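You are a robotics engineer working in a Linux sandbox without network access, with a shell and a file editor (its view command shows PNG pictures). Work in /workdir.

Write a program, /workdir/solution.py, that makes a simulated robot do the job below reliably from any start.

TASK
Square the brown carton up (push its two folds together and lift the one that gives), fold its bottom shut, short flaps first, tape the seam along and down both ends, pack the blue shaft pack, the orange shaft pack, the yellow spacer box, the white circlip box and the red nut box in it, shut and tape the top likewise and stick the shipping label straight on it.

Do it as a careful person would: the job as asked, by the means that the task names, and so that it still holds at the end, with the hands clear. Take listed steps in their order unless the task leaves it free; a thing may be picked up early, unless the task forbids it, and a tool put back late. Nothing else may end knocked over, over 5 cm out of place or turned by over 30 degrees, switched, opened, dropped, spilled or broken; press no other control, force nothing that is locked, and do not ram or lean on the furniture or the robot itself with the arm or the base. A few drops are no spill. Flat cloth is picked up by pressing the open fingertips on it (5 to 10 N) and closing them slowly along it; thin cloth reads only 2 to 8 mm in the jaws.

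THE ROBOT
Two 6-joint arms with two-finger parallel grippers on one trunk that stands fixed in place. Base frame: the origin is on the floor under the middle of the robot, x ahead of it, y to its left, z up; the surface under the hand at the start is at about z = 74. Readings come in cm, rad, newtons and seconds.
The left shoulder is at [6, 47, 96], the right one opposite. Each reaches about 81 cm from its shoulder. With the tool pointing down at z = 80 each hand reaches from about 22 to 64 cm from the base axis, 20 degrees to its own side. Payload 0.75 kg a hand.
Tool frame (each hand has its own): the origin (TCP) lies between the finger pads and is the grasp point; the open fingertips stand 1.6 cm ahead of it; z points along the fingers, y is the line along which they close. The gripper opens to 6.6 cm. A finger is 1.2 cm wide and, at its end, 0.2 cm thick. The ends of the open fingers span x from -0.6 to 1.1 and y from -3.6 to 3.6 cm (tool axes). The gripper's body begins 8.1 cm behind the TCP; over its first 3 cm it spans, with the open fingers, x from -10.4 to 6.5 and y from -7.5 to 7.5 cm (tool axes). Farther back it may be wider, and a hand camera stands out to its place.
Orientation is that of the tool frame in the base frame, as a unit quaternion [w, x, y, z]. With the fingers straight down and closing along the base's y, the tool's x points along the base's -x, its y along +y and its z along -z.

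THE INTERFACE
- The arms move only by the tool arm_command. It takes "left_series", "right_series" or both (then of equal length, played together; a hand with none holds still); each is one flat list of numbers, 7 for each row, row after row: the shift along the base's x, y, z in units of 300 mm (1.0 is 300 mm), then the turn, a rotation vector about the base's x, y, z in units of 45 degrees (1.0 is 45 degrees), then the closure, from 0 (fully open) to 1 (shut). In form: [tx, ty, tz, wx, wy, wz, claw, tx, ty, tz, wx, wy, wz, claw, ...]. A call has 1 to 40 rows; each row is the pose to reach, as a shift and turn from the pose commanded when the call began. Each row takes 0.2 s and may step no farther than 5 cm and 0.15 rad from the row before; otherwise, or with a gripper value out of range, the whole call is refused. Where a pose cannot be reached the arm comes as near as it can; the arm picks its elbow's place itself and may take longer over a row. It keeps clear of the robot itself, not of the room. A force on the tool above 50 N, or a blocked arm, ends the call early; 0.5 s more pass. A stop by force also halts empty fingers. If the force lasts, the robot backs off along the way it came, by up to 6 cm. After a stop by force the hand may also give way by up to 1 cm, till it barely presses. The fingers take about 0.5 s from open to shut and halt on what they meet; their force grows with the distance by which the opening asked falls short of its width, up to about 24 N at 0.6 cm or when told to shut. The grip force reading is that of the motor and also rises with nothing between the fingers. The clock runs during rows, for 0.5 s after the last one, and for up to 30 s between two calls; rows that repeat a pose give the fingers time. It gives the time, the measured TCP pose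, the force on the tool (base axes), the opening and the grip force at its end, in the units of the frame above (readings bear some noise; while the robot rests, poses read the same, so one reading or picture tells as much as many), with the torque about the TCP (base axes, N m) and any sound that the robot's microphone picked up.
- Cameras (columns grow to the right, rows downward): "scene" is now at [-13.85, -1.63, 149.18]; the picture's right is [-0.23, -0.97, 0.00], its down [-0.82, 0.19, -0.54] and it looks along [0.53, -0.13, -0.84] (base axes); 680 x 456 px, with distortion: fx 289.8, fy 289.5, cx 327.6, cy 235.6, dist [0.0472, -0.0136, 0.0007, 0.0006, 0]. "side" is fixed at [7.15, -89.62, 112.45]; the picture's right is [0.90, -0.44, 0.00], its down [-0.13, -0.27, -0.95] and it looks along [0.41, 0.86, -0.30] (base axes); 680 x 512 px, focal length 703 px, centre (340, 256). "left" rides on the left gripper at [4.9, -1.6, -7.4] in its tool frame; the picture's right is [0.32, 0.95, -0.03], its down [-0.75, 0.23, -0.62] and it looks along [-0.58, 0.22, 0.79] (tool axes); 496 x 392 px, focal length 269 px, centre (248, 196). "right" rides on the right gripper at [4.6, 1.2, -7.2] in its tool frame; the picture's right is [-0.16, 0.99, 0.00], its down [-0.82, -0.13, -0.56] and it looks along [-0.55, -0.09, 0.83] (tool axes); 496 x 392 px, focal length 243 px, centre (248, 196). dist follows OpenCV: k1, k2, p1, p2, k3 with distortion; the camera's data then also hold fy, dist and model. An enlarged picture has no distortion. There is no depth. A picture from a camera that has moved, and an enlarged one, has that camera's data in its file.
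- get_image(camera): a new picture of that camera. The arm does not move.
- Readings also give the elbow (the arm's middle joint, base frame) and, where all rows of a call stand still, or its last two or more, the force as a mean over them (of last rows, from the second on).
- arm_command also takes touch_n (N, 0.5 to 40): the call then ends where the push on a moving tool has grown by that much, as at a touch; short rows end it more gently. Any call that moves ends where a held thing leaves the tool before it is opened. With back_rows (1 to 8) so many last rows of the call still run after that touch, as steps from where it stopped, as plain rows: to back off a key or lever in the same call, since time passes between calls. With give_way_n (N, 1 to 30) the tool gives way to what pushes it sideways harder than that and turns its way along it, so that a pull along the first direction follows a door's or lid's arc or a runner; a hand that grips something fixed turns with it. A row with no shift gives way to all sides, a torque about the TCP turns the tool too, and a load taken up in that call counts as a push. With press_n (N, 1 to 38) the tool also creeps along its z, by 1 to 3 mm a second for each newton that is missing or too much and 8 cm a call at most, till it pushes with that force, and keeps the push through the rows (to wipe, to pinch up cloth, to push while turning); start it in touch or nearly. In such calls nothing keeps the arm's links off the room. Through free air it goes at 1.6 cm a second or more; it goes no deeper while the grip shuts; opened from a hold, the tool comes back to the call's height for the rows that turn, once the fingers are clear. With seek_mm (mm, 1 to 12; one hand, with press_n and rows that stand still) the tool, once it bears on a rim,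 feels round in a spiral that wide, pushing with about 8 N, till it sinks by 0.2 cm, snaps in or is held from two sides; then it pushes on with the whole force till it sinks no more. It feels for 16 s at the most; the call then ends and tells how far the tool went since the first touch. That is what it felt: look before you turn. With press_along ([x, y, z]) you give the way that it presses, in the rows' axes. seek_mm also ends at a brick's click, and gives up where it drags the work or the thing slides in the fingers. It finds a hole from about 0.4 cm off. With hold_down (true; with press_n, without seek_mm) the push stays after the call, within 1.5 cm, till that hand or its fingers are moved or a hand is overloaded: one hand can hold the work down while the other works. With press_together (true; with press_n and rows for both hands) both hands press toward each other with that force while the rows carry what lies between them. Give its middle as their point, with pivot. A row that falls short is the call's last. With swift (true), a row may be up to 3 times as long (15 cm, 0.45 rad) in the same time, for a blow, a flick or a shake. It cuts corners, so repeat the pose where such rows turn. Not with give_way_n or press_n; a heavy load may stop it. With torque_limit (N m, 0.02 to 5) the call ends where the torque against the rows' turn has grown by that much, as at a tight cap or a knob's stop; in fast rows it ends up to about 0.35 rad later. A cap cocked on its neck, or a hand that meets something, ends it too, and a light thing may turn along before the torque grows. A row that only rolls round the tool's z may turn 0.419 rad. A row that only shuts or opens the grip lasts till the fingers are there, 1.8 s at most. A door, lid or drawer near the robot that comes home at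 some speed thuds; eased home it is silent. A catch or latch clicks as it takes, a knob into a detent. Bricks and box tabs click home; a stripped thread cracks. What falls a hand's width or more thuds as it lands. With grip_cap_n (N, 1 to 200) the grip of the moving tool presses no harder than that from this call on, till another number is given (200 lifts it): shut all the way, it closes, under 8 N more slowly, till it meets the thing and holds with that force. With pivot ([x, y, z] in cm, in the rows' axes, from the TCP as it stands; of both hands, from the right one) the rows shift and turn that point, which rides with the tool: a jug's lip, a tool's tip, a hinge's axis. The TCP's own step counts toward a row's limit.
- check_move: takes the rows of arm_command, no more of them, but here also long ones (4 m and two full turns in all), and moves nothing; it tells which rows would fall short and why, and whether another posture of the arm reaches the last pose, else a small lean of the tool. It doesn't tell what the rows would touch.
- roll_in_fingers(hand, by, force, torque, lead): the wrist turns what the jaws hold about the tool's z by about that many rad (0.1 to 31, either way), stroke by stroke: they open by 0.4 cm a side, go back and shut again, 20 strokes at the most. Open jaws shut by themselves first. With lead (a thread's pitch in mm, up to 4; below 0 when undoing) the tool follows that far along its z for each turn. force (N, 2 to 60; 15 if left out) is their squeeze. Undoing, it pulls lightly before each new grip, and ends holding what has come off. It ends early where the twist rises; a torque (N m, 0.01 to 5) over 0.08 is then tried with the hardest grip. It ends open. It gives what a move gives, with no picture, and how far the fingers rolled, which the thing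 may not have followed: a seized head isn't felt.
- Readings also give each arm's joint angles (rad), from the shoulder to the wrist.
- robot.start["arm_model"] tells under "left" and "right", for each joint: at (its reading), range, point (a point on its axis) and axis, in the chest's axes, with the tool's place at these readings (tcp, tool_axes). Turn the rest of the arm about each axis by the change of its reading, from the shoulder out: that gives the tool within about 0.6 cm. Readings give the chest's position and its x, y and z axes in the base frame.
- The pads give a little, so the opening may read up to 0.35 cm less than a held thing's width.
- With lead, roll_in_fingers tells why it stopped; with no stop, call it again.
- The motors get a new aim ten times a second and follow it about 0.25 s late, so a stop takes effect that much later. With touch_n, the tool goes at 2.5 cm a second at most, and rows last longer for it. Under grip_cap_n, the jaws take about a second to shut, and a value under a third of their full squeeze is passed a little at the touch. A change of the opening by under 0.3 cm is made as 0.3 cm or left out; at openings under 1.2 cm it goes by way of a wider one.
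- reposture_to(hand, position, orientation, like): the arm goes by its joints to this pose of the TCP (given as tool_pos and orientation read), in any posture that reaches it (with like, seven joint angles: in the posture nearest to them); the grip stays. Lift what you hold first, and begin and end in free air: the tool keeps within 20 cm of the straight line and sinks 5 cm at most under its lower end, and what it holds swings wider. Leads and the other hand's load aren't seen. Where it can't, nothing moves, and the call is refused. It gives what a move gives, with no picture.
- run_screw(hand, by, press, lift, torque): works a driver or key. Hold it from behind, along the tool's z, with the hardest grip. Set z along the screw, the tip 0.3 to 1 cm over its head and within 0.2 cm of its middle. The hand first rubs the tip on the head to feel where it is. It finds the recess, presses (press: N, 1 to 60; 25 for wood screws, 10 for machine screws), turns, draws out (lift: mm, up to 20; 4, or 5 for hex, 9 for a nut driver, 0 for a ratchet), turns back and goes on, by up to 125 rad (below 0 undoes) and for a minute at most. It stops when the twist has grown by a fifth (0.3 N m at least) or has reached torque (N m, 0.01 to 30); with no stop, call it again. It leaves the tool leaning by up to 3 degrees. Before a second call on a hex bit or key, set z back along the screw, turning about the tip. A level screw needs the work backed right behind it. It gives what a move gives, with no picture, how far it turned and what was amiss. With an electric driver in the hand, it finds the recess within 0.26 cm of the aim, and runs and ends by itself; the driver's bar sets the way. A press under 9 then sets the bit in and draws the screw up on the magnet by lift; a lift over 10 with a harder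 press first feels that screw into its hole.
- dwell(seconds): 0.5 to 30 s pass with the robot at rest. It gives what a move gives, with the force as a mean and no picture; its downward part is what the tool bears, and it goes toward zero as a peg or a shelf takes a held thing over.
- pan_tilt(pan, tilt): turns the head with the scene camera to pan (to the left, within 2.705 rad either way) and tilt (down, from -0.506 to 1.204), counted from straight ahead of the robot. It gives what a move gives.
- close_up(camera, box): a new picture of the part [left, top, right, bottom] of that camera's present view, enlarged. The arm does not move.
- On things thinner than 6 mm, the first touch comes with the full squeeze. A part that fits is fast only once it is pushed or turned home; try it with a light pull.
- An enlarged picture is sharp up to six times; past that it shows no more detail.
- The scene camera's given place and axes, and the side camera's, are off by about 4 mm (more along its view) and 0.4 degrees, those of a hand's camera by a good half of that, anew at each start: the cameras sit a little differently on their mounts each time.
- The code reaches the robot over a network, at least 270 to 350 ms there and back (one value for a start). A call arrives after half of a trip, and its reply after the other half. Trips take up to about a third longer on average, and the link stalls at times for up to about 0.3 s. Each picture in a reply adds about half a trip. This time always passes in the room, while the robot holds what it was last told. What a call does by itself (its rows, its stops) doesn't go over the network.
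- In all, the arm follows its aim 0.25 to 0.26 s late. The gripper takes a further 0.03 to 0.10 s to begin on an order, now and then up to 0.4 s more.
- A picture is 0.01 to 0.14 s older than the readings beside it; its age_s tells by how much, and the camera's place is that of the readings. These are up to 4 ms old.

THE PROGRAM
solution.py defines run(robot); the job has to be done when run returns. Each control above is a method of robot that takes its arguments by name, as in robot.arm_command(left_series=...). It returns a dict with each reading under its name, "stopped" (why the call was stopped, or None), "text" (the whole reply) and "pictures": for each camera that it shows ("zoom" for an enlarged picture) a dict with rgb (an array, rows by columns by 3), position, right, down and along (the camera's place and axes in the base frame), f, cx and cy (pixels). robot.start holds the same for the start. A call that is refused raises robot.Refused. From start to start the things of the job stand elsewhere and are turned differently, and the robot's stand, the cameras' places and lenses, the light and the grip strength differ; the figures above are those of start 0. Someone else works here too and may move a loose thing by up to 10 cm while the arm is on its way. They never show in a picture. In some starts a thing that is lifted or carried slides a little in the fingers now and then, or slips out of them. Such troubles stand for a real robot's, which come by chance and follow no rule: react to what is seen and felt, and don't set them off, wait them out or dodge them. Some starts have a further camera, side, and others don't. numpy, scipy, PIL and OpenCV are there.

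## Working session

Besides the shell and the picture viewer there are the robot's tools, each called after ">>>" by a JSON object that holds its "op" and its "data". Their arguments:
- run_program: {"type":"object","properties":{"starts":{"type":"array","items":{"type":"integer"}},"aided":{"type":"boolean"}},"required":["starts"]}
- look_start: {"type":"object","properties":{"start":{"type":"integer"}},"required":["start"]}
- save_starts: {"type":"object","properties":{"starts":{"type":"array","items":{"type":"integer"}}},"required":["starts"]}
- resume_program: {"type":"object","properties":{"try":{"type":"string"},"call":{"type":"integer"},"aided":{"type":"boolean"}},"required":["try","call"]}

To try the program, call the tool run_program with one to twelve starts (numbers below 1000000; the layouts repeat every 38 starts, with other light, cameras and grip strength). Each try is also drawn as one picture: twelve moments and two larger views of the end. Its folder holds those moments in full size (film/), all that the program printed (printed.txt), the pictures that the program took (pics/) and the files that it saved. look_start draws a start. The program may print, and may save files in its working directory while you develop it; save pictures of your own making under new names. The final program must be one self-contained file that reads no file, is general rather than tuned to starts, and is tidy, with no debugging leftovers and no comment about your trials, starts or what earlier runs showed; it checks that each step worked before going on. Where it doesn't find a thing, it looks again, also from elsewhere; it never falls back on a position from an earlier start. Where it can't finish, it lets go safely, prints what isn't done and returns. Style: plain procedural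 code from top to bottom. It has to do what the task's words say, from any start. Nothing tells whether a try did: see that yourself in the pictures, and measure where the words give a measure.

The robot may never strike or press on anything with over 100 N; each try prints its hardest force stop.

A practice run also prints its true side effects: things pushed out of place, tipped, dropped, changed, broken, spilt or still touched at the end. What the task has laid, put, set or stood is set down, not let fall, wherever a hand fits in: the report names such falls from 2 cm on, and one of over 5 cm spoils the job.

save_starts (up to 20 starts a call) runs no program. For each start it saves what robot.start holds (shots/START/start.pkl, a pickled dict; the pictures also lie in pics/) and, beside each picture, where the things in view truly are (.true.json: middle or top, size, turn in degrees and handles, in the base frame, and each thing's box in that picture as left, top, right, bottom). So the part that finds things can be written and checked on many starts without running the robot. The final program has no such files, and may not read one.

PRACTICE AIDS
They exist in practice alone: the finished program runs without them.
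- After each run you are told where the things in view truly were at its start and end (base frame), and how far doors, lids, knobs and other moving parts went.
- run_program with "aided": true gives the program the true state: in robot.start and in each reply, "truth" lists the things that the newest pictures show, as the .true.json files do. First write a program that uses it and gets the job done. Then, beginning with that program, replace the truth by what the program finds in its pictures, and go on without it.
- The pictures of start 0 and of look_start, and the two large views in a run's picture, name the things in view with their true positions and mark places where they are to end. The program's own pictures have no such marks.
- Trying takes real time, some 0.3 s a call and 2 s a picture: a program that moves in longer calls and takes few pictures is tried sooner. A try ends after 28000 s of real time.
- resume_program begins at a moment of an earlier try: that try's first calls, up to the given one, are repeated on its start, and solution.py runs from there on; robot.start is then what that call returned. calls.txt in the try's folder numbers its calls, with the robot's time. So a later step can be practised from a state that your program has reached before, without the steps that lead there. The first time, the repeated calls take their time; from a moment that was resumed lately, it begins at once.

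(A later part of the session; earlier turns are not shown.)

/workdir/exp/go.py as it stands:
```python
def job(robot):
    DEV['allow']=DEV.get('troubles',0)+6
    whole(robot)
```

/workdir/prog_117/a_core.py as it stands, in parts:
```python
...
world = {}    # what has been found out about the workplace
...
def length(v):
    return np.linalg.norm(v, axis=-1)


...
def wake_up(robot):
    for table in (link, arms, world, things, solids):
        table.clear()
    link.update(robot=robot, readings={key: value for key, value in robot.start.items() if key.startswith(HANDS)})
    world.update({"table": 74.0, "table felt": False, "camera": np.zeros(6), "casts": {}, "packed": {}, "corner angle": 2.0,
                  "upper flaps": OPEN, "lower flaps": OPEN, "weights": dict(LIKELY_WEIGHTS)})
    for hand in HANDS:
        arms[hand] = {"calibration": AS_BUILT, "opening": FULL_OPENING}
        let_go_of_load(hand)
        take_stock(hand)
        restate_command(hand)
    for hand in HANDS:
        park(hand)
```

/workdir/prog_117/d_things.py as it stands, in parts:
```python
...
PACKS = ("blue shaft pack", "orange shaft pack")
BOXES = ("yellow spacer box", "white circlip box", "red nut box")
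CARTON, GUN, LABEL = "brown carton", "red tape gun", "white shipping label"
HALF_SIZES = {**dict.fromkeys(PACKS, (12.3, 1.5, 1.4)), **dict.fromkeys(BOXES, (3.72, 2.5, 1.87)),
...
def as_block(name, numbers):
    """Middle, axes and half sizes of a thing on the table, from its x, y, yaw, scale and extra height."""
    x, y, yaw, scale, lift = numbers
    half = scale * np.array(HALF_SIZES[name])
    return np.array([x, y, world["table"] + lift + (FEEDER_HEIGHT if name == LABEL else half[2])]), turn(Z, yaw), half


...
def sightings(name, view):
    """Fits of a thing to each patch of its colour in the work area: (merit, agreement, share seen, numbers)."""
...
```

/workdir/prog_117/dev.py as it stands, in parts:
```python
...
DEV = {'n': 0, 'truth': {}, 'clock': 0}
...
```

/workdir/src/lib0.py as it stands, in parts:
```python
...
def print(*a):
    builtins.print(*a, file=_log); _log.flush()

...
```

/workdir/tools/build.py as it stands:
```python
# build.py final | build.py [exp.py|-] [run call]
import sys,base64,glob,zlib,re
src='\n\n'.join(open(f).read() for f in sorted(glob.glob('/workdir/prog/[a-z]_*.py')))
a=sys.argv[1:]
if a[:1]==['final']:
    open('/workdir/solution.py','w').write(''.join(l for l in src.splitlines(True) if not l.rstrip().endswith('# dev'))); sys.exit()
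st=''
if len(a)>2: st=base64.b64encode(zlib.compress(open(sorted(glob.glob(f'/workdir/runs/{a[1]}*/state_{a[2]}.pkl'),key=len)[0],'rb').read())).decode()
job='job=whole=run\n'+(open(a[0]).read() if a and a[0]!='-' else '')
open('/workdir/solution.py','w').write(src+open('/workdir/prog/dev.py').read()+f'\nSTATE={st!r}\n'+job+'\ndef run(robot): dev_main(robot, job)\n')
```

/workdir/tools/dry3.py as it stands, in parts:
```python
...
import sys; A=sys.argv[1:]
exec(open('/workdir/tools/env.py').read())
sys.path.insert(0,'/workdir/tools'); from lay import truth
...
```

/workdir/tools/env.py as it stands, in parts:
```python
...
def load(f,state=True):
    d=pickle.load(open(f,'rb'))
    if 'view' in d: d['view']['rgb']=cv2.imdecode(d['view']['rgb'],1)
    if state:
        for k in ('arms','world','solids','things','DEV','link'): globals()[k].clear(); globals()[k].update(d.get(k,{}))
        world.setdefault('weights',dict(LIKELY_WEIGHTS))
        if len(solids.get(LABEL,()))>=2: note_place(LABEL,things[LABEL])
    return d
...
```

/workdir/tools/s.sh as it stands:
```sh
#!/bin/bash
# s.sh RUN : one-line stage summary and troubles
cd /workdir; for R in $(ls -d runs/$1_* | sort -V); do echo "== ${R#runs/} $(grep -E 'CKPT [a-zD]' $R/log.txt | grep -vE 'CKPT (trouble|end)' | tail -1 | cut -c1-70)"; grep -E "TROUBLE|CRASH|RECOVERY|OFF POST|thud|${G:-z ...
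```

```bash
cd /workdir && cat > tools/whitereg.py <<'EOF'
exec(open('/workdir/tools/env.py').read())
import sys
def note(*a): pass
files=sorted(glob.glob('/workdir/runs/11[01]_*/view_*spot_white*.pkl'))[int(sys.argv[1])::2]
orig=share_around
n=0
for f in files:
    name='white circlip box' if 'whitebox' in f else LABEL
    res=[]
    for use in (1,0):
        d=load(f); v=d['view']
        if not world['table felt']: break
        share_around=orig if use else (lambda *a:0)
        fits=[x for x in sightings(name,v) if x[1]>0.7 and x[2]>0.5]
        t=DEV['truth'].get(name.replace('white ship','ship'))
        if fits:
            b=max(fits,key=lambda x:x[0]); res.append(round(float(length((as_block(name,b[3])[0]-t['centre'])[:2])),1))
        else: res.append(None)
        if res[0] is not None and res[0]<1.5: break
    n+=1
    if len(res)>1: print(f[14:],v['camera'],res,flush=True)
print(n)
EOF
export OMP_NUM_THREADS=1; (timeout 550 python3 tools/whitereg.py 0 > /tmp/w0.txt 2>&1 &) ; timeout 550 python3 tools/whitereg.py 1 > /tmp/w1.txt 2>&1; sleep 5; cat /tmp/w0.txt /tmp/w1.txt | sort | cut -c1-120 | head -70
```

```text
110_start27/view_0412_spot_whitebox.pkl scene [None, None]
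110_start27/view_0513_spot_whitebox.pkl scene [None, None]
110_start44/view_0479_spot_whitebox.pkl scene [None, None]
111_start46/view_0509_spot_whitebox.pkl scene [1.6, 1.6]
111_start46/view_0525_spot_whitebox.pkl scene [None, None]
111_start46/view_0527_spot_whitebox.pkl left [None, None]
111_start46/view_0534_spot_whitebox.pkl scene [None, None]
111_start46/view_0535_spot_whitebox.pkl scene [None, None]
111_start46/view_0536_spot_whitebox.pkl scene [None, None]
111_start46/view_0537_spot_whitebox.pkl scene [None, None]
111_start46/view_0539_spot_whitebox.pkl right [None, None]
111_start46/view_0546_spot_whitebox.pkl scene [None, None]
111_start46/view_0547_spot_whitebox.pkl scene [None, None]
111_start46/view_0548_spot_whitebox.pkl scene [None, 51.3]
111_start46/view_0574_spot_whitebox.pkl scene [None, None]
111_start46/view_0576_spot_whitebox.pkl right [None, None]
111_start46/view_0583_spot_whitebox.pkl scene [None, None]
111_start46/view_0584_spot_whitebox.pkl scene [None, None]
111_start46/view_0585_spot_whitebox.pkl scene [None, 51.3]
111_start46/view_0586_spot_whitebox.pkl scene [None, None]
111_start46/view_0588_spot_whitebox.pkl right [61.0, 61.0]
111_start46/view_0605_spot_whitebox.pkl scene [None, None]
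111_start46/view_0607_spot_whitebox.pkl right [51.0, 51.0]
111_start46/view_0608_spot_whitebox.pkl scene [None, None]
111_start46/view_0610_spot_whitebox.pkl right [None, None]
111_start46/view_0617_spot_whitebox.pkl scene [None, None]
111_start46/view_0618_spot_whitebox.pkl scene [None, 49.7]
129
130
```

```bash
cd /workdir && python3 tools/build.py exp/go.py && wc -l solution.py
```

```text
2908 solution.py
```

>>> {"op": "run_program", "data": {"starts": [26,46,52,39,59,40,41,42,43,45,47,55], "aided": true}}

```text
start 26: the program ran to its end; ended at 2110 s after 899 calls; force stops 0; side effects: none; picture: runs/117_start26/film.png
truly, at the start (base frame, cm): blue shaft pack middle [66.0, -14.9, 75.8], turned 107.0 degrees; brown carton inside top [35.0, -7.1, 82.9], turned -94.0 degrees; orange shaft pack middle [66.0, 17.5, 75.8], turned 0.0 degrees; yellow spacer box middle [42.8, 18.3, 76.4], turned -54.0 degrees; white circlip box middle [48.0, 26.4, 76.4], turned 93.0 degrees; red nut box middle [32.9, 30.2, 76.4], turned 121.0 degrees; shipping label middle [58.0, 26.8, 81.9], turned -82.0 degrees; brown carton front bottom flap middle [30.3, -6.8, 74.7], turned to 0.0 degrees (shut 90.0, open 0.0); label feeder middle [60.5, 27.2, 78.1], turned -82.0 degrees; brown carton left bottom flap middle [31.1, -1.3, 75.4], turned to 0.0 degrees (shut 90.0, open 0.0); brown carton left wall middle [39.8, -1.9, 75.4], turned to 2.0 degrees (shut 90.0, open 0.0); brown carton back bottom flap middle [29.3, -22.7, 75.7], turned to 0.0 degrees (shut 90.0, open 0.0); brown carton back wall middle [38.4, -23.3, 75.7], turned to 178.0 degrees (shut 90.0, open 0.0); brown carton front top flap middle [48.5, -8.0, 74.7], turned to 0.0 degrees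 (shut 90.0, open 0.0); brown carton left top flap middle [48.5, -2.4, 75.4], turned to 0.0 degrees (shut 90.0, open 0.0); brown carton back top flap middle [47.5, -23.9, 75.7], turned to 0.0 degrees (shut 90.0, open 0.0)
truly, at the end (base frame, cm): brown carton middle [44.1, -11.7, 79.8], turned -51.0 degrees; blue shaft pack middle [39.4, -15.3, 76.7], turned 129.0 degrees; brown carton inside top [37.7, -16.8, 75.3], turned -51.0 degrees; orange shaft pack middle [36.0, -17.9, 76.7], turned -50.0 degrees; yellow spacer box middle [32.7, -9.9, 80.1], turned 129.0 degrees; white circlip box middle [43.2, -23.6, 80.1], turned -51.0 degrees; red nut box middle [37.7, -17.1, 80.1], turned -52.0 degrees; shipping label middle [40.5, -14.3, 85.0], turned -141.0 degrees
truly, parts that move: brown carton front bottom flap turns from 90 (shut) to 0 (open) degrees: 0 at the start, -0.2 to 90.3 on the way, 90 at the end; brown carton left bottom flap turns from 90 (shut) to 0 (open) degrees: 0 at the start, -15 to 104.5 on the way, 89.7 at the end; brown carton left wall turns from 90 (shut) to 0 (open) degrees: 2 at the start, 2 to 99.5 on the way, 92 at the end; brown carton back bottom flap turns from 90 (shut) to 0 (open) degrees: 0 at the start, -0.4 to 90.3 on the way, 90 at the end; brown carton back wall turns from 90 (shut) to 0 (open) degrees: 178 at the start, 45 to 178 on the way, 88 at the end; brown carton front top flap turns from 90 (shut) to 0 (open) degrees: 0 at the start, -9.7 to 90.3 on the way, 90.3 at the end; brown carton left top flap turns from 90 (shut) to 0 (open) degrees: 0 at the start, -15.3 to 103.2 on the way, 90 at the end; brown carton back top flap turns from 90 (shut) to 0 (open) degrees: 0 at the start, -9.9 to 90.3 on the way, 90.1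 at the end

start 46: the program ran to its end; ended at 1810 s after 778 calls; force stops 0; side effects: none; picture: runs/117_start46/film.png
truly, at the start (base frame, cm): brown carton middle [38.7, -18.4, 74.7], turned -90.0 degrees; blue shaft pack middle [63.4, -12.0, 75.7], turned -98.0 degrees; brown carton inside top [34.2, -18.4, 82.8], turned -90.0 degrees; orange shaft pack middle [62.7, -39.9, 75.7], turned -109.0 degrees; yellow spacer box middle [43.5, 11.8, 76.3], turned 3.0 degrees; white circlip box middle [45.2, 21.9, 76.3], turned -88.0 degrees; red nut box middle [33.9, 12.0, 76.3], turned 27.0 degrees; shipping label middle [58.5, 13.9, 81.8], turned -70.0 degrees; brown carton back wall middle [38.6, -34.4, 75.6], turned to 178.0 degrees (shut 90.0, open 0.0); brown carton back bottom flap middle [29.4, -34.4, 75.6], turned to 0.0 degrees (shut 90.0, open 0.0); brown carton front bottom flap middle [29.5, -18.4, 74.7], turned to 0.0 degrees (shut 90.0, open 0.0); brown carton back top flap middle [47.7, -34.5, 75.6], turned to 0.0 degrees (shut 90.0, open 0.0); brown carton left wall middle [38.7, -12.9, 75.3], turned to 2.0 degrees (shut 90.0, open 0.0); brown carton left bottom flap middle [29.9, -12.9, 75.3], turned to 0.0 degrees (shut 90.0, open 0.0); brown carton front top flap middle [47.8, -18.5, 74.7], turned to 0.0 degrees (shut 90.0, open 0.0); brown carton left top flap middle [47.4, -13.0, 75.3], turned to 0.0 degrees (shut 90.0, open 0.0)
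truly, at the end (base frame, cm): brown carton middle [44.8, -11.3, 79.7], turned -54.0 degrees; blue shaft pack middle [32.8, -19.8, 76.6], turned -54.0 degrees; brown carton inside top [38.3, -16.1, 75.3], turned -54.0 degrees; orange shaft pack middle [41.3, -13.6, 76.6], turned 124.0 degrees; yellow spacer box middle [33.5, -9.2, 77.2], turned 120.0 degrees; white circlip box middle [35.8, -17.9, 77.2], turned -54.0 degrees; red nut box middle [42.6, -23.4, 78.2], turned -56.0 degrees; shipping label middle [41.5, -13.9, 85.0], turned -143.0 degrees
truly, parts that move: brown carton back wall turns from 90 (shut) to 0 (open) degrees: 178 at the start, 45 to 178 on the way, 88.4 at the end; brown carton back bottom flap turns from 90 (shut) to 0 (open) degrees: 0 at the start, 0 to 90.3 on the way, 90 at the end; brown carton front bottom flap turns from 90 (shut) to 0 (open) degrees: 0 at the start, 0 to 90.3 on the way, 90 at the end; brown carton back top flap turns from 90 (shut) to 0 (open) degrees: 0 at the start, -9.3 to 90.3 on the way, 90.1 at the end; brown carton left wall turns from 90 (shut) to 0 (open) degrees: 2 at the start, 2 to 99 on the way, 91.6 at the end; brown carton left bottom flap turns from 90 (shut) to 0 (open) degrees: 0 at the start, -15.4 to 104.4 on the way, 89.7 at the end; brown carton front top flap turns from 90 (shut) to 0 (open) degrees: 0 at the start, -8.9 to 90.3 on the way, 90.3 at the end; brown carton left top flap turns from 90 (shut) to 0 (open) degrees: 0 at the start, -15.3 to 103.6 on the way, 90 at the end
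Trouble in packing the red nut box: the red nut box was moved.

start 52: the program ran to its end; ended at 1050 s after 472 calls; force stops 0; side effects: ct shafts blue is still touched; picture: runs/117_start52/film.png
truly, at the start (base frame, cm): brown carton middle [45.3, -5.0, 73.4], turned -94.0 degrees; blue shaft pack middle [61.6, 8.1, 74.4], turned -77.0 degrees; brown carton inside top [40.8, -4.7, 81.6], turned -94.0 degrees; orange shaft pack middle [65.4, -22.2, 74.4], turned -82.0 degrees; yellow spacer box middle [42.4, 28.3, 75.0], turned -28.0 degrees; white circlip box middle [39.8, 38.7, 75.0], turned -16.0 degrees; red nut box middle [29.1, 29.7, 75.0], turned 133.0 degrees; shipping label middle [63.6, 29.4, 80.5], turned -68.0 degrees; brown carton front bottom flap middle [36.1, -4.4, 73.4], turned to 0.0 degrees (shut 90.0, open 0.0); brown carton back bottom flap middle [35.1, -20.3, 74.3], turned to 0.0 degrees (shut 90.0, open 0.0); brown carton left bottom flap middle [36.9, 1.1, 74.1], turned to 0.0 degrees (shut 90.0, open 0.0); brown carton back wall middle [44.2, -20.9, 74.3], turned to 178.0 degrees (shut 90.0, open 0.0); brown carton left wall middle [45.6, 0.5, 74.1], turned to 2.0 degrees (shut 90.0, open 0.0); brown carton right bottom flap middle [35.2, -25.9, 73.7], turned to -0.0 degrees (shut 90.0, open 0.0); brown carton right wall middle [43.9, -26.5, 73.7], turned to 2.0 degrees (shut 90.0, open 0.0); brown carton front top flap middle [54.4, -5.6, 73.4], turned to 0.0 degrees (shut 90.0, open 0.0)
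truly, at the end (base frame, cm): brown carton middle [43.8, -0.6, 78.4], turned -93.0 degrees; blue shaft pack middle [54.6, 21.3, 74.8], turned -70.0 degrees; brown carton inside top [35.7, -0.2, 74.0], turned -93.0 degrees; orange shaft pack middle [65.4, -22.2, 74.4], turned -82.0 degrees; yellow spacer box middle [42.3, 28.3, 75.0], turned -28.0 degrees; white circlip box middle [39.8, 38.7, 75.0], turned -16.0 degrees; red nut box middle [29.1, 29.7, 75.0], turned 133.0 degrees; shipping label middle [63.6, 29.4, 80.5], turned -68.0 degrees; label feeder middle [66.0, 30.4, 76.8], turned -68.0 degrees; brown carton left wall middle [36.3, 13.5, 78.4], turned to 90.1 degrees (shut 90.0, open 0.0); brown carton left bottom flap middle [36.1, 9.4, 73.8], turned to 89.8 degrees (shut 90.0, open 0.0); brown carton left top flap middle [36.3, 14.6, 87.0], turned to -15.7 degrees (shut 90.0, open 0.0); brown carton front bottom flap middle [39.8, -0.4, 73.4], turned to 90.0 degrees (shut 90.0, open 0.0); brown carton front top flap middle [44.5, -0.6, 87.5], turned to -9.6 degrees (shut 90.0, open 0.0); brown carton back bottom flap middle [31.6, 0.0, 73.4], turned to 90.1 degrees (shut 90.0, open 0.0); brown carton back wall middle [27.5, 0.2, 78.4], turned to 89.9 degrees (shut 90.0, open 0.0)
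truly, parts that move: brown carton front bottom flap turns from 90 (shut) to 0 (open) degrees: 0 at the start, -0.2 to 90.3 on the way, 90 at the end; brown carton back bottom flap turns from 90 (shut) to 0 (open) degrees: 0 at the start, -0.4 to 90.3 on the way, 90.1 at the end; brown carton left bottom flap turns from 90 (shut) to 0 (open) degrees: 0 at the start, -14 to 101.8 on the way, 89.8 at the end; brown carton back wall turns from 90 (shut) to 0 (open) degrees: 178 at the start, 45 to 178 on the way, 89.9 at the end; brown carton left wall turns from 90 (shut) to 0 (open) degrees: 2 at the start, 2 to 98.5 on the way, 90.1 at the end; brown carton right bottom flap turns from 90 (shut) to 0 (open) degrees: -0 at the start, -10.2 to 108.6 on the way, 89.8 at the end; brown carton right wall turns from 90 (shut) to 0 (open) degrees: 2 at the start, 2 to 135 on the way, 90.1 at the end; brown carton front top flap turns from 90 (shut) to 0 (open) degrees: 0 at the start, -9.6 to 0.3 on the way, -9.6 at the end

start 39: the program ran to its end; ended at 1789 s after 782 calls; force stops 0; side effects: ct shafts orange broken; picture: runs/117_start39/film.png
truly, at the start (base frame, cm): brown carton middle [45.8, -4.9, 74.0], turned -81.0 degrees; blue shaft pack middle [68.5, -23.2, 75.0], turned -75.0 degrees; brown carton inside top [41.4, -5.6, 82.2], turned -81.0 degrees; orange shaft pack middle [62.5, 7.3, 75.0], turned -80.0 degrees; yellow spacer box middle [38.8, 33.4, 75.5], turned -100.0 degrees; white circlip box middle [30.9, 21.8, 75.5], turned -109.0 degrees; red nut box middle [41.2, 18.1, 75.5], turned -128.0 degrees; shipping label middle [50.2, 29.2, 81.2], turned -81.0 degrees; label feeder middle [52.7, 29.7, 77.4], turned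 -81.0 degrees; brown carton left bottom flap middle [36.3, -0.8, 74.7], turned to 0.0 degrees (shut 90.0, open 0.0); brown carton left wall middle [44.9, 0.6, 74.7], turned to 2.0 degrees (shut 90.0, open 0.0); brown carton front bottom flap middle [36.8, -6.3, 74.0], turned to 0.0 degrees (shut 90.0, open 0.0); brown carton left top flap middle [53.6, 1.9, 74.7], turned to 0.0 degrees (shut 90.0, open 0.0); brown carton back bottom flap middle [39.3, -22.1, 75.0], turned to 0.0 degrees (shut 90.0, open 0.0); brown carton front top flap middle [54.8, -3.4, 74.0], turned to 0.0 degrees (shut 90.0, open 0.0); brown carton back wall middle [48.3, -20.7, 75.0], turned to 178.0 degrees (shut 90.0, open 0.0)
truly, at the end (base frame, cm): brown carton middle [45.3, -12.0, 79.1], turned -52.0 degrees; blue shaft pack middle [36.4, -18.5, 76.0], turned -51.0 degrees; brown carton inside top [38.9, -17.0, 74.6], turned -52.0 degrees; orange shaft pack middle [40.5, -15.1, 76.0], turned -52.0 degrees; yellow spacer box middle [44.5, -23.3, 79.2], turned 128.0 degrees; white circlip box middle [33.5, -10.0, 79.2], turned 128.0 degrees; red nut box middle [38.7, -17.0, 79.2], turned 128.0 degrees; shipping label middle [41.8, -14.4, 84.3], turned -141.0 degrees
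truly, parts that move: brown carton left bottom flap turns from 90 (shut) to 0 (open) degrees: 0 at the start, -14.5 to 103.3 on the way, 89.7 at the end; brown carton left wall turns from 90 (shut) to 0 (open) degrees: 2 at the start, 2 to 98.5 on the way, 92.1 at the end; brown carton front bottom flap turns from 90 (shut) to 0 (open) degrees: 0 at the start, -0.3 to 90.3 on the way, 90 at the end; brown carton left top flap turns from 90 (shut) to 0 (open) degrees: 0 at the start, -15.2 to 105.1 on the way, 89.9 at the end; brown carton back bottom flap turns from 90 (shut) to 0 (open) degrees: 0 at the start, -0.6 to 90.3 on the way, 90 at the end; brown carton front top flap turns from 90 (shut) to 0 (open) degrees: 0 at the start, -9.6 to 90.3 on the way, 90.2 at the end; brown carton back wall turns from 90 (shut) to 0 (open) degrees: 178 at the start, 45 to 178 on the way, 87.9 at the end; brown carton right bottom flap turns from 90 (shut) to 0 (open) degrees: -0 at the start, -14.6 to 106.7 on the way, 89.7 at the end

start 59: the program ran to its end; ended at 1947 s after 826 calls; force stops 0; side effects: none; picture: runs/117_start59/film.png
truly, at the start (base frame, cm): brown carton middle [48.3, -5.8, 73.6], turned -93.0 degrees; blue shaft pack middle [67.6, 14.1, 74.7], turned -85.0 degrees; brown carton inside top [43.9, -5.6, 81.8], turned -93.0 degrees; orange shaft pack middle [69.9, -18.0, 74.7], turned -90.0 degrees; yellow spacer box middle [33.0, 18.1, 75.1], turned -167.0 degrees; white circlip box middle [37.0, 27.0, 75.1], turned -19.0 degrees; red nut box middle [37.2, 37.3, 75.1], turned 32.0 degrees; shipping label middle [50.6, 33.3, 80.8], turned -114.0 degrees; label feeder middle [53.0, 32.2, 77.0], turned -114.0 degrees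; brown carton front bottom flap middle [39.2, -5.3, 73.6], turned to 0.0 degrees (shut 90.0, open 0.0); brown carton left bottom flap middle [39.9, 0.1, 74.3], turned to 0.0 degrees (shut 90.0, open 0.0); brown carton back bottom flap middle [38.5, -21.3, 74.6], turned to 0.0 degrees (shut 90.0, open 0.0); brown carton left wall middle [48.6, -0.3, 74.3], turned to 2.0 degrees (shut 90.0, open 0.0); brown carton right bottom flap middle [38.6, -26.8, 73.9], turned to -0.0 degrees (shut 90.0, open 0.0); brown carton back wall middle [47.6, -21.7, 74.6], turned to 178.0 degrees (shut 90.0, open 0.0); brown carton left top flap middle [57.3, -0.7, 74.3], turned to 0.0 degrees (shut 90.0, open 0.0)
truly, at the end (base frame, cm): brown carton middle [47.5, -10.9, 78.7], turned -53.0 degrees; blue shaft pack middle [43.2, -14.1, 75.6], turned 127.0 degrees; brown carton inside top [41.0, -15.8, 74.2], turned -53.0 degrees; orange shaft pack middle [38.7, -17.8, 75.6], turned -52.0 degrees; yellow spacer box middle [36.1, -8.9, 78.8], turned -53.0 degrees; white circlip box middle [46.1, -22.6, 78.8], turned 128.0 degrees; red nut box middle [41.2, -16.1, 78.8], turned -53.0 degrees; shipping label middle [44.1, -13.6, 84.0], turned -142.0 degrees
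truly, parts that move: brown carton front bottom flap turns from 90 (shut) to 0 (open) degrees: 0 at the start, -3.2 to 90.3 on the way, 90 at the end; brown carton left bottom flap turns from 90 (shut) to 0 (open) degrees: 0 at the start, -15 to 104.9 on the way, 89.7 at the end; brown carton back bottom flap turns from 90 (shut) to 0 (open) degrees: 0 at the start, -3.5 to 90.3 on the way, 90 at the end; brown carton left wall turns from 90 (shut) to 0 (open) degrees: 2 at the start, 2 to 98.4 on the way, 89.3 at the end; brown carton right bottom flap turns from 90 (shut) to 0 (open) degrees: -0 at the start, -10.4 to 110.1 on the way, 89.7 at the end; brown carton back wall turns from 90 (shut) to 0 (open) degrees: 178 at the start, 45 to 178 on the way, 90.7 at the end; brown carton left top flap turns from 90 (shut) to 0 (open) degrees: 0 at the start, -14.9 to 104.1 on the way, 89.9 at the end; brown carton front top flap turns from 90 (shut) to 0 (open) degrees: 0 at the start, -9 to 90.3 on the way, 90.2 at the end

start 40: the program ran to its end; ended at 1802 s after 804 calls; force stops 0; side effects: none; picture: runs/117_start40/film.png
truly, at the start (base frame, cm): brown carton middle [39.2, -3.6, 73.5], turned -78.0 degrees; blue shaft pack middle [64.4, 8.9, 74.5], turned -94.0 degrees; brown carton inside top [34.9, -4.5, 81.7], turned -78.0 degrees; orange shaft pack middle [62.0, -21.5, 74.5], turned -94.0 degrees; yellow spacer box middle [35.0, 24.2, 75.1], turned -111.0 degrees; white circlip box middle [44.2, 35.8, 75.1], turned 123.0 degrees; red nut box middle [46.3, 18.8, 75.2], turned 29.0 degrees; shipping label middle [60.5, 33.8, 80.7], turned -114.0 degrees; brown carton left wall middle [38.1, 1.8, 74.2], turned to 2.0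 degrees (shut 90.0, open 0.0); brown carton left bottom flap middle [29.5, 0.0, 74.2], turned to 0.0 degrees (shut 90.0, open 0.0); brown carton front bottom flap middle [30.3, -5.5, 73.5], turned to 0.0 degrees (shut 90.0, open 0.0); brown carton left top flap middle [46.6, 3.6, 74.2], turned to 0.0 degrees (shut 90.0, open 0.0); brown carton front top flap middle [48.1, -1.7, 73.5], turned to 0.0 degrees (shut 90.0, open 0.0); brown carton back wall middle [42.6, -19.2, 74.5], turned to 178.0 degrees (shut 90.0, open 0.0); brown carton back bottom flap middle [33.6, -21.1, 74.5], turned to 0.0 degrees (shut 90.0, open 0.0); brown carton back top flap middle [51.5, -17.3, 74.5], turned to 0.0 degrees (shut 90.0, open 0.0)
truly, at the end (base frame, cm): brown carton middle [43.8, -11.5, 78.6], turned -51.0 degrees; blue shaft pack middle [35.0, -18.4, 75.5], turned -51.0 degrees; brown carton inside top [37.5, -16.6, 74.1], turned -51.0 degrees; orange shaft pack middle [39.3, -15.1, 75.5], turned -51.0 degrees; yellow spacer box middle [43.1, -23.3, 78.8], turned -51.0 degrees; white circlip box middle [32.3, -9.9, 78.8], turned -51.0 degrees; red nut box middle [37.4, -16.7, 78.8], turned -52.0 degrees; shipping label middle [40.3, -13.9, 83.8], turned -140.0 degrees
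truly, parts that move: brown carton left wall turns from 90 (shut) to 0 (open) degrees: 2 at the start, 2 to 99.3 on the way, 91.6 at the end; brown carton left bottom flap turns from 90 (shut) to 0 (open) degrees: 0 at the start, -15 to 102.3 on the way, 89.7 at the end; brown carton front bottom flap turns from 90 (shut) to 0 (open) degrees: 0 at the start, 0 to 90.3 on the way, 90 at the end; brown carton left top flap turns from 90 (shut) to 0 (open) degrees: 0 at the start, -14.8 to 102.6 on the way, 89.9 at the end; brown carton front top flap turns from 90 (shut) to 0 (open) degrees: 0 at the start, -9.7 to 90.3 on the way, 90.2 at the end; brown carton back wall turns from 90 (shut) to 0 (open) degrees: 178 at the start, 45 to 178 on the way, 88.4 at the end; brown carton back bottom flap turns from 90 (shut) to 0 (open) degrees: 0 at the start, -0.4 to 90.3 on the way, 90 at the end; brown carton back top flap turns from 90 (shut) to 0 (open) degrees: 0 at the start, -9.7 to 90.3 on the way, 90.1 at the end
Trouble in packing the blue shaft pack: stopped in row 4 (left hand): the held thing left the tool; the commanded pose is now the measured one.
Trouble in packing the red nut box: stopped in row 6 (left hand): the held thing left the tool; the commanded pose is now the measured one.

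start 41: the program ran to its end; ended at 1562 s after 714 calls; force stops 0; side effects: none; picture: runs/117_start41/film.png
truly, at the start (base frame, cm): brown carton middle [44.3, -4.3, 75.3], turned -93.0 degrees; blue shaft pack middle [66.6, -18.9, 76.3], turned 105.0 degrees; brown carton inside top [39.9, -4.1, 83.4], turned -93.0 degrees; orange shaft pack middle [64.2, 7.1, 76.3], turned 109.0 degrees; yellow spacer box middle [43.3, 18.3, 76.8], turned 49.0 degrees; white circlip box middle [54.3, 20.9, 76.8], turned -101.0 degrees; red nut box middle [32.0, 27.3, 76.8], turned -105.0 degrees; shipping label middle [67.1, 27.8, 82.4], turned -81.0 degrees; brown carton back bottom flap middle [34.4, -19.9, 76.2], turned to 0.0 degrees (shut 90.0, open 0.0); brown carton front bottom flap middle [35.2, -3.9, 75.3], turned to 0.0 degrees (shut 90.0, open 0.0); brown carton back wall middle [43.6, -20.3, 76.2], turned to 178.0 degrees (shut 90.0, open 0.0); brown carton left bottom flap middle [35.8, 1.6, 75.9], turned to 0.0 degrees (shut 90.0, open 0.0); brown carton right bottom flap middle [34.6, -25.4, 75.5], turned to -0.0 degrees (shut 90.0, open 0.0); brown carton left wall middle [44.6, 1.2, 75.9], turned to 2.0 degrees (shut 90.0, open 0.0); brown carton right wall middle [43.3, -25.8, 75.5], turned to 2.0 degrees (shut 90.0, open 0.0); brown carton back top flap middle [52.7, -20.7, 76.2], turned to 0.0 degrees (shut 90.0, open 0.0)
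truly, at the end (base frame, cm): brown carton middle [45.8, -11.9, 80.3], turned -53.0 degrees; blue shaft pack middle [37.0, -18.6, 77.2], turned 128.0 degrees; brown carton inside top [39.3, -16.8, 75.9], turned -53.0 degrees; orange shaft pack middle [41.6, -15.0, 77.2], turned 128.0 degrees; yellow spacer box middle [44.8, -23.7, 80.5], turned -53.0 degrees; white circlip box middle [34.4, -10.1, 80.5], turned -52.0 degrees; red nut box middle [39.7, -17.0, 80.5], turned -53.0 degrees; shipping label middle [42.6, -14.7, 85.6], turned -142.0 degrees
truly, parts that move: brown carton back bottom flap turns from 90 (shut) to 0 (open) degrees: 0 at the start, -1.4 to 90.3 on the way, 90 at the end; brown carton front bottom flap turns from 90 (shut) to 0 (open) degrees: 0 at the start, 0 to 90.3 on the way, 90 at the end; brown carton back wall turns from 90 (shut) to 0 (open) degrees: 178 at the start, 45 to 178 on the way, 90.2 at the end; brown carton left bottom flap turns from 90 (shut) to 0 (open) degrees: 0 at the start, -15.1 to 105.1 on the way, 89.7 at the end; brown carton right bottom flap turns from 90 (shut) to 0 (open) degrees: -0 at the start, -9.9 to 111.3 on the way, 89.7 at the end; brown carton left wall turns from 90 (shut) to 0 (open) degrees: 2 at the start, 2 to 98.8 on the way, 89.8 at the end; brown carton right wall turns from 90 (shut) to 0 (open) degrees: 2 at the start, 2 to 135 on the way, 89.8 at the end; brown carton back top flap turns from 90 (shut) to 0 (open) degrees: 0 at the start, -11 to 90.3 on the way, 90.1 at the end

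start 42: the program ran to its end; ended at 1819 s after 803 calls; force stops 0; side effects: none; picture: runs/117_start42/film.png
truly, at the start (base frame, cm): blue shaft pack middle [65.5, -36.8, 76.4], turned 90.0 degrees; brown carton inside top [44.1, -19.8, 83.5], turned -90.0 degrees; orange shaft pack middle [64.5, -9.1, 76.4], turned 99.0 degrees; yellow spacer box middle [41.3, 10.6, 76.9], turned 6.0 degrees; white circlip box middle [47.6, 3.0, 76.9], turned 9.0 degrees; red nut box middle [32.8, 11.8, 76.9], turned -74.0 degrees; shipping label middle [61.3, 13.5, 82.5], turned -108.0 degrees; brown carton front bottom flap middle [39.5, -19.8, 75.4], turned to 0.0 degrees (shut 90.0, open 0.0); brown carton left bottom flap middle [39.9, -14.3, 76.0], turned to 0.0 degrees (shut 90.0, open 0.0); brown carton left wall middle [48.6, -14.3, 76.0], turned to 2.0 degrees (shut 90.0, open 0.0); brown carton back bottom flap middle [39.4, -35.8, 76.3], turned to 0.0 degrees (shut 90.0, open 0.0); brown carton back wall middle [48.5, -35.8, 76.3], turned to 178.0 degrees (shut 90.0, open 0.0); brown carton left top flap middle [57.4, -14.4, 76.0], turned to 0.0 degrees (shut 90.0, open 0.0); brown carton front top flap middle [57.7, -19.9, 75.4], turned to 0.0 degrees (shut 90.0, open 0.0); brown carton right bottom flap middle [39.7, -41.3, 75.6], turned to -0.0 degrees (shut 90.0, open 0.0); brown carton right wall middle [48.5, -41.3, 75.6], turned to 2.0 degrees (shut 90.0, open 0.0)
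truly, at the end (base frame, cm): brown carton middle [44.4, -10.7, 80.4], turned -52.0 degrees; blue shaft pack middle [35.6, -17.5, 77.3], turned -53.0 degrees; brown carton inside top [37.9, -15.7, 76.0], turned -52.0 degrees; orange shaft pack middle [39.9, -14.2, 77.3], turned 128.0 degrees; yellow spacer box middle [32.8, -9.1, 80.6], turned 127.0 degrees; white circlip box middle [38.0, -16.0, 80.6], turned -52.0 degrees; red nut box middle [43.4, -22.7, 80.6], turned 128.0 degrees; shipping label middle [40.8, -13.1, 85.7], turned -141.0 degrees
truly, parts that move: brown carton front bottom flap turns from 90 (shut) to 0 (open) degrees: 0 at the start, 0 to 90.3 on the way, 90 at the end; brown carton left bottom flap turns from 90 (shut) to 0 (open) degrees: 0 at the start, -14.1 to 105.1 on the way, 89.7 at the end; brown carton left wall turns from 90 (shut) to 0 (open) degrees: 2 at the start, 2 to 97.9 on the way, 90.5 at the end; brown carton back bottom flap turns from 90 (shut) to 0 (open) degrees: 0 at the start, 0 to 90.3 on the way, 90 at the end; brown carton back wall turns from 90 (shut) to 0 (open) degrees: 178 at the start, 45 to 178 on the way, 89.5 at the end; brown carton left top flap turns from 90 (shut) to 0 (open) degrees: 0 at the start, -14.9 to 104 on the way, 89.9 at the end; brown carton front top flap turns from 90 (shut) to 0 (open) degrees: 0 at the start, -8.9 to 90.3 on the way, 90.2 at the end; brown carton right bottom flap turns from 90 (shut) to 0 (open) degrees: -0 at the start, -14.7 to 108.4 on the way, 89.7 at the end

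start 43: the program ran to its end; ended at 1770 s after 766 calls; force stops 0; side effects: none; picture: runs/117_start43/film.png
truly, at the start (base frame, cm): brown carton middle [43.5, 1.7, 73.4], turned -77.0 degrees; blue shaft pack middle [67.6, -13.6, 74.4], turned -75.0 degrees; brown carton inside top [39.2, 0.7, 81.6], turned -77.0 degrees; orange shaft pack middle [61.4, 11.9, 74.4], turned -75.0 degrees; yellow spacer box middle [25.7, 23.5, 74.9], turned -79.0 degrees; white circlip box middle [37.3, 21.7, 74.9], turned 106.0 degrees; red nut box middle [48.7, 23.3, 74.9], turned -151.0 degrees; shipping label middle [45.3, 36.1, 80.5], turned -77.0 degrees; brown carton back bottom flap middle [38.4, -16.0, 74.3], turned to 0.0 degrees (shut 90.0, open 0.0); brown carton front bottom flap middle [34.6, -0.4, 73.4], turned to 0.0 degrees (shut 90.0, open 0.0); brown carton left bottom flap middle [33.7, 5.0, 74.1], turned to 0.0 degrees (shut 90.0, open 0.0); brown carton back wall middle [47.2, -13.8, 74.3], turned to 178.0 degrees (shut 90.0, open 0.0); brown carton right bottom flap middle [40.0, -21.2, 73.7], turned to -0.0 degrees (shut 90.0, open 0.0); brown carton left wall middle [42.2, 7.1, 74.1], turned to 2.0 degrees (shut 90.0, open 0.0); label feeder middle [47.8, 36.7, 76.8], turned -77.0 degrees; brown carton back top flap middle [56.1, -11.7, 74.3], turned to 0.0 degrees (shut 90.0, open 0.0)
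truly, at the end (base frame, cm): brown carton middle [44.5, -11.5, 78.4], turned -54.0 degrees; blue shaft pack middle [33.8, -19.3, 75.4], turned -47.0 degrees; brown carton inside top [37.9, -16.3, 74.0], turned -54.0 degrees; orange shaft pack middle [40.9, -14.0, 75.3], turned -57.0 degrees; yellow spacer box middle [32.3, -9.8, 77.0], turned 130.0 degrees; white circlip box middle [37.4, -16.3, 77.1], turned -51.0 degrees; red nut box middle [43.4, -23.0, 78.8], turned -54.0 degrees; shipping label middle [41.0, -14.0, 83.7], turned -142.0 degrees
truly, parts that move: brown carton back bottom flap turns from 90 (shut) to 0 (open) degrees: 0 at the start, -0.1 to 90.3 on the way, 90 at the end; brown carton front bottom flap turns from 90 (shut) to 0 (open) degrees: 0 at the start, 0 to 90.3 on the way, 90 at the end; brown carton left bottom flap turns from 90 (shut) to 0 (open) degrees: 0 at the start, -15.3 to 105 on the way, 89.7 at the end; brown carton back wall turns from 90 (shut) to 0 (open) degrees: 178 at the start, 45 to 178 on the way, 88.1 at the end; brown carton right bottom flap turns from 90 (shut) to 0 (open) degrees: -0 at the start, -10.4 to 111.4 on the way, 89.7 at the end; brown carton left wall turns from 90 (shut) to 0 (open) degrees: 2 at the start, 2 to 98.5 on the way, 91.9 at the end; brown carton back top flap turns from 90 (shut) to 0 (open) degrees: 0 at the start, -10.5 to 90.3 on the way, 90.1 at the end; brown carton front top flap turns from 90 (shut) to 0 (open) degrees: 0 at the start, -9.4 to 90.3 on the way, 90.2 at the end

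start 45: the program ran to its end; ended at 1576 s after 719 calls; force stops 0; side effects: none; picture: runs/117_start45/film.png
truly, at the start (base frame, cm): brown carton middle [42.6, -2.1, 75.2], turned -80.0 degrees; blue shaft pack middle [63.1, 11.5, 76.3], turned -101.0 degrees; brown carton inside top [38.2, -2.8, 83.4], turned -80.0 degrees; orange shaft pack middle [60.9, -18.2, 76.3], turned -83.0 degrees; yellow spacer box middle [34.7, 27.1, 76.8], turned -33.0 degrees; white circlip box middle [43.4, 21.6, 76.8], turned 72.0 degrees; red nut box middle [38.6, 35.6, 76.8], turned -74.0 degrees; shipping label middle [55.6, 32.4, 82.4], turned -58.0 degrees; brown carton front bottom flap middle [33.6, -3.6, 75.2], turned to 0.0 degrees (shut 90.0, open 0.0); brown carton left bottom flap middle [33.1, 1.9, 75.9], turned to 0.0 degrees (shut 90.0, open 0.0); brown carton left wall middle [41.7, 3.4, 75.9], turned to 2.0 degrees (shut 90.0, open 0.0); brown carton back bottom flap middle [36.3, -19.4, 76.2], turned to 0.0 degrees (shut 90.0, open 0.0); brown carton back wall middle [45.3, -17.8, 76.2], turned to 178.0 degrees (shut 90.0, open 0.0); brown carton front top flap middle [51.6, -0.5, 75.2], turned to 0.0 degrees (shut 90.0, open 0.0); brown carton left top flap middle [50.3, 4.8, 75.9], turned to 0.0 degrees (shut 90.0, open 0.0); brown carton right bottom flap middle [37.7, -24.7, 75.5], turned to -0.0 degrees (shut 90.0, open 0.0)
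truly, at the end (base frame, cm): brown carton middle [44.2, -12.2, 80.3], turned -53.0 degrees; blue shaft pack middle [35.4, -18.7, 77.2], turned -54.0 degrees; brown carton inside top [37.7, -17.2, 75.8], turned -53.0 degrees; orange shaft pack middle [39.9, -15.5, 77.2], turned 127.0 degrees; yellow spacer box middle [32.6, -10.5, 80.5], turned -53.0 degrees; white circlip box middle [42.8, -24.0, 80.5], turned -53.0 degrees; red nut box middle [37.6, -17.2, 80.5], turned -53.0 degrees; shipping label middle [40.8, -14.8, 85.6], turned -142.0 degrees; red tape gun middle [45.2, -46.2, 77.8], turned -25.0 degrees
truly, parts that move: brown carton front bottom flap turns from 90 (shut) to 0 (open) degrees: 0 at the start, 0 to 90.3 on the way, 90 at the end; brown carton left bottom flap turns from 90 (shut) to 0 (open) degrees: 0 at the start, -14.5 to 103.8 on the way, 89.7 at the end; brown carton left wall turns from 90 (shut) to 0 (open) degrees: 2 at the start, 2 to 97.5 on the way, 91.5 at the end; brown carton back bottom flap turns from 90 (shut) to 0 (open) degrees: 0 at the start, -0.1 to 90.3 on the way, 90 at the end; brown carton back wall turns from 90 (shut) to 0 (open) degrees: 178 at the start, 45 to 178 on the way, 88.5 at the end; brown carton front top flap turns from 90 (shut) to 0 (open) degrees: 0 at the start, -9.1 to 90.3 on the way, 90.2 at the end; brown carton left top flap turns from 90 (shut) to 0 (open) degrees: 0 at the start, -14.2 to 103 on the way, 89.9 at the end; brown carton right bottom flap turns from 90 (shut) to 0 (open) degrees: -0 at the start, -10.9 to 109.1 on the way, 89.7 at the end

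start 47: the program ran to its end; ended at 1595 s after 685 calls; force stops 0; side effects: none; picture: runs/117_start47/film.png
truly, at the start (base frame, cm): brown carton middle [44.7, 4.1, 74.8], turned -97.0 degrees; blue shaft pack middle [65.1, 14.7, 75.8], turned -92.0 degrees; brown carton inside top [40.3, 4.7, 83.0], turned -97.0 degrees; orange shaft pack middle [65.3, -16.9, 75.8], turned -92.0 degrees; yellow spacer box middle [43.5, 27.1, 76.3], turned 31.0 degrees; white circlip box middle [44.1, 39.6, 76.3], turned 73.0 degrees; red nut box middle [53.8, 29.4, 76.3], turned 66.0 degrees; shipping label middle [64.6, 38.2, 81.9], turned -81.0 degrees; label feeder middle [67.1, 38.6, 78.2], turned -81.0 degrees; brown carton back bottom flap middle [33.5, -10.6, 75.7], turned to 0.0 degrees (shut 90.0, open 0.0); brown carton right bottom flap middle [33.2, -16.1, 75.1], turned to -0.0 degrees (shut 90.0, open 0.0); brown carton front bottom flap middle [35.6, 5.3, 74.8], turned to 0.0 degrees (shut 90.0, open 0.0); brown carton back wall middle [42.6, -11.8, 75.7], turned to 178.0 degrees (shut 90.0, open 0.0); brown carton left bottom flap middle [36.7, 10.7, 75.5], turned to 0.0 degrees (shut 90.0, open 0.0); brown carton left wall middle [45.4, 9.6, 75.5], turned to 2.0 degrees (shut 90.0, open 0.0); brown carton left top flap middle [54.1, 8.4, 75.5], turned to 0.0 degrees (shut 90.0, open 0.0)
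truly, at the end (base frame, cm): brown carton middle [45.5, -12.0, 79.8], turned -52.0 degrees; blue shaft pack middle [36.3, -18.7, 76.7], turned -54.0 degrees; brown carton inside top [39.1, -17.1, 75.4], turned -52.0 degrees; orange shaft pack middle [40.9, -15.4, 76.7], turned -52.0 degrees; yellow spacer box middle [44.3, -23.7, 80.0], turned -52.0 degrees; white circlip box middle [33.8, -10.2, 80.0], turned 128.0 degrees; red nut box middle [38.8, -17.2, 80.0], turned -52.0 degrees; shipping label middle [42.1, -14.5, 85.1], turned -140.0 degrees
truly, parts that move: brown carton back bottom flap turns from 90 (shut) to 0 (open) degrees: 0 at the start, -1.1 to 90.3 on the way, 90 at the end; brown carton right bottom flap turns from 90 (shut) to 0 (open) degrees: -0 at the start, -10.5 to 109.1 on the way, 89.7 at the end; brown carton front bottom flap turns from 90 (shut) to 0 (open) degrees: 0 at the start, -0.8 to 90.3 on the way, 90 at the end; brown carton back wall turns from 90 (shut) to 0 (open) degrees: 178 at the start, 45 to 178 on the way, 87.9 at the end; brown carton left bottom flap turns from 90 (shut) to 0 (open) degrees: 0 at the start, -14.5 to 105 on the way, 89.7 at the end; brown carton left wall turns from 90 (shut) to 0 (open) degrees: 2 at the start, 2 to 99.8 on the way, 92.1 at the end; brown carton left top flap turns from 90 (shut) to 0 (open) degrees: 0 at the start, -14.9 to 102.9 on the way, 89.9 at the end; brown carton back top flap turns from 90 (shut) to 0 (open) degrees: 0 at the start, -9.8 to 90.3 on the way, 90.1 at the end

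start 55: the program ran to its end; ended at 1244 s after 552 calls; force stops 0; side effects: ct shafts orange is still touched; picture: runs/117_start55/film.png
truly, at the start (base frame, cm): brown carton middle [39.9, -7.1, 75.2], turned -85.0 degrees; blue shaft pack middle [64.0, -22.3, 76.3], turned 103.0 degrees; brown carton inside top [35.4, -7.5, 83.4], turned -85.0 degrees; orange shaft pack middle [62.1, 11.1, 76.3], turned -84.0 degrees; yellow spacer box middle [32.0, 18.1, 76.8], turned -3.0 degrees; white circlip box middle [37.8, 31.8, 76.8], turned 14.0 degrees; red nut box middle [44.1, 17.8, 76.8], turned -136.0 degrees; shipping label middle [49.2, 30.8, 82.4], turned -85.0 degrees; brown carton left bottom flap middle [30.6, -2.4, 75.9], turned to 0.0 degrees (shut 90.0, open 0.0); brown carton front bottom flap middle [30.8, -7.9, 75.2], turned to 0.0 degrees (shut 90.0, open 0.0); brown carton left wall middle [39.3, -1.6, 75.9], turned to 2.0 degrees (shut 90.0, open 0.0); brown carton back bottom flap middle [32.3, -23.9, 76.2], turned to 0.0 degrees (shut 90.0, open 0.0); brown carton back wall middle [41.4, -23.0, 76.2], turned to 178.0 degrees (shut 90.0, open 0.0); brown carton left top flap middle [48.1, -0.8, 75.9], turned to 0.0 degrees (shut 90.0, open 0.0); label feeder middle [51.8, 31.0, 78.6], turned -85.0 degrees; brown carton front top flap middle [49.0, -6.2, 75.2], turned to 0.0 degrees (shut 90.0, open 0.0)
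truly, at the end (base frame, cm): brown carton middle [43.9, -0.8, 80.3], turned -93.0 degrees; blue shaft pack middle [32.8, -0.1, 77.2], turned -93.0 degrees; brown carton inside top [35.7, -0.4, 75.8], turned -93.0 degrees; orange shaft pack middle [54.4, -20.7, 76.7], turned -93.0 degrees; yellow spacer box middle [28.2, 32.0, 76.8], turned 90.0 degrees; white circlip box middle [37.8, 31.8, 76.8], turned 14.0 degrees; red nut box middle [28.2, 23.0, 76.8], turned 90.0 degrees; shipping label middle [49.2, 30.8, 82.4], turned -85.0 degrees; brown carton right wall middle [35.0, -14.0, 80.3], turned to 90.7 degrees (shut 90.0, open 0.0); brown carton right bottom flap middle [35.3, -9.9, 75.6], turned to 89.8 degrees (shut 90.0, open 0.0); brown carton right top flap middle [34.9, -15.1, 88.9], turned to -15.4 degrees (shut 90.0, open 0.0); brown carton front bottom flap middle [39.8, -0.6, 75.2], turned to 90.1 degrees (shut 90.0, open 0.0); brown carton front top flap middle [44.5, -0.9, 89.4], turned to -9.8 degrees (shut 90.0, open 0.0); leaflet middle [81.5, -8.0, 88.1], turned -94.0 degrees; brown carton back bottom flap middle [31.6, 0.0, 75.2], turned to 90.1 degrees (shut 90.0, open 0.0); red tape gun middle [47.8, -51.6, 77.8], turned 1.0 degrees
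truly, parts that move: brown carton left bottom flap turns from 90 (shut) to 0 (open) degrees: 0 at the start, -16.2 to 105.7 on the way, 89.8 at the end; brown carton front bottom flap turns from 90 (shut) to 0 (open) degrees: 0 at the start, 0 to 90.3 on the way, 90.1 at the end; brown carton left wall turns from 90 (shut) to 0 (open) degrees: 2 at the start, 2 to 97.7 on the way, 90.7 at the end; brown carton back bottom flap turns from 90 (shut) to 0 (open) degrees: 0 at the start, 0 to 90.3 on the way, 90.1 at the end; brown carton back wall turns from 90 (shut) to 0 (open) degrees: 178 at the start, 45 to 178 on the way, 89.3 at the end; brown carton left top flap turns from 90 (shut) to 0 (open) degrees: 0 at the start, -15 to 0 on the way, -15 at the end; brown carton front top flap turns from 90 (shut) to 0 (open) degrees: 0 at the start, -9.8 to 0.7 on the way, -9.8 at the end; brown carton right bottom flap turns from 90 (shut) to 0 (open) degrees: -0 at the start, -10.1 to 108.2 on the way, 89.8 at the end
```

```bash
cd /workdir && G='RETRY|SHIFT|CARTON|SWUNG' W=260 tools/s.sh 117; tail -12 runs/117_start52/log.txt | cut -c1-300
```

```text
== 117_start26 899 CKPT DONE t 2107.60 cpu 111.35
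161 SHIFT [-3.  0.  0.]
559 CARTON [ 37.7 -17.  -52.5]
626 CARTON [ 35.   0. -90.]
== 117_start39 782 CKPT DONE t 1787.20 cpu 92.79
416 CARTON [ 38.51 -17.   -52.5 ]
454 SHIFT [0. 2. 0.]
503 CARTON [ 35.   0. -90.]
== 117_start40 804 CKPT DONE t 1800.40 cpu 102.83
465 TROUBLE stopped in row 4 (left hand): the held thing left the tool; the commanded pose is now the measured one (pack:2628 put_in:2593 travel:586 travel_to_posture:578 follow:373 go_on_after:402)
597 TROUBLE stopped in row 6 (left hand): the held thing left the tool; the commanded pose is now the measured one (pack:2628 put_in:2591 take:1836 lift:1821 rise:1805 move:505 follow:373 go_on_after:402)
== 117_start41 714 CKPT DONE t 1560.30 cpu 85.82
== 117_start42 803 CKPT DONE t 1816.80 cpu 87.93
== 117_start43 766 CKPT DONE t 1768.00 cpu 101.12
== 117_start45 719 CKPT DONE t 1574.10 cpu 96.78
== 117_start46 778 CKPT DONE t 1807.70 cpu 90.64
572 TROUBLE the red nut box was moved (pack:2628 put_in:2591 take:1830 reach_round:1799 come_around:1747 check_unmoved:1737)
== 117_start47 685 CKPT DONE t 1592.70 cpu 91.86
== 117_start52 448 CKPT packing the blue shaft pack t 1007.80 cpu 68.42
472 CRASH NameError cannot access free variable 'on_table' where it is not associated with a value in enclosing scope (job:2906 run:2798 pack:2628 put_in:2591 take:1833 lift:1826)
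== 117_start55 480 CKPT packing the orange shaft pack t 1098.20 cpu 59.05
552 CRASH NameError cannot access free variable 'on_table' where it is not associated with a value in enclosing scope (job:2906 run:2798 pack:2628 put_in:2591 take:1833 lift:1826)
== 117_start59 826 CKPT DONE t 1944.80 cpu 108.10
378 CARTON [ 41.17 -15.92 -52.5 ]
481 CARTON [ 35.   0. -90.]
604 SHIFT [0. 3. 0.]
457 spotted blue shaft pack left 0.99 0.68 [61.12  7.97 74.38] -77.20 err [-0.31 -0.27 -0.07] -0.20
459 end grip l p [59.06 18.79 73.78] dp [0.05 0.04 0.04] dR [ 0.3 -0.2 -0.2] F [-9.9  6.4  3.3] w 3.11
461 drawn l p [50.87 31.87 74.72] dp [-0.13 -0.12 -0.24] dR [-0.1  0.2 -0.2] F [12.9 -7.4 -8.9] w 2.92
464 expected [54.68 21.81 74.38] -69.25
465 spotted blue shaft pack left 0.82 0.74 [54.6  21.73 74.38] -69.80 err [-0.53  0.39 -0.27] 0.20
465 plan blue shaft pack (left (0 16 13) (0 -2.50 -4.50) 16)
467 spotted blue shaft pack left 0.97 0.75 [54.7  21.71 74.38] -69.80 err [-0.43  0.37 -0.27] 0.20
469 spotted blue shaft pack left 1.00 0.68 [54.69 21.71 74.38] -69.60 err [-0.44  0.37 -0.27] 0.40
471 grip blue shaft pack l p [54.97 21.26 74.1 ] dp [ 0.07 -0.31  0.11] dR [-0.4 -0.1 -0.1] F [-7.   4.6  3. ] w 3.0
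472 trial l p [54.41 21.58 74.34] dp [-0.49  0.02 -1.65] dR [0.7 1.4 0.1] F [ 14.8  -7.7 -19.8] w 2.92
472 CRASH NameError cannot access free variable 'on_table' where it is not associated with a value in enclosing scope (job:2906 run:2798 pack:2628 put_in:2591 take:1833 lift:1826)
472 CKPT end t 1050.30 cpu 70.45
```

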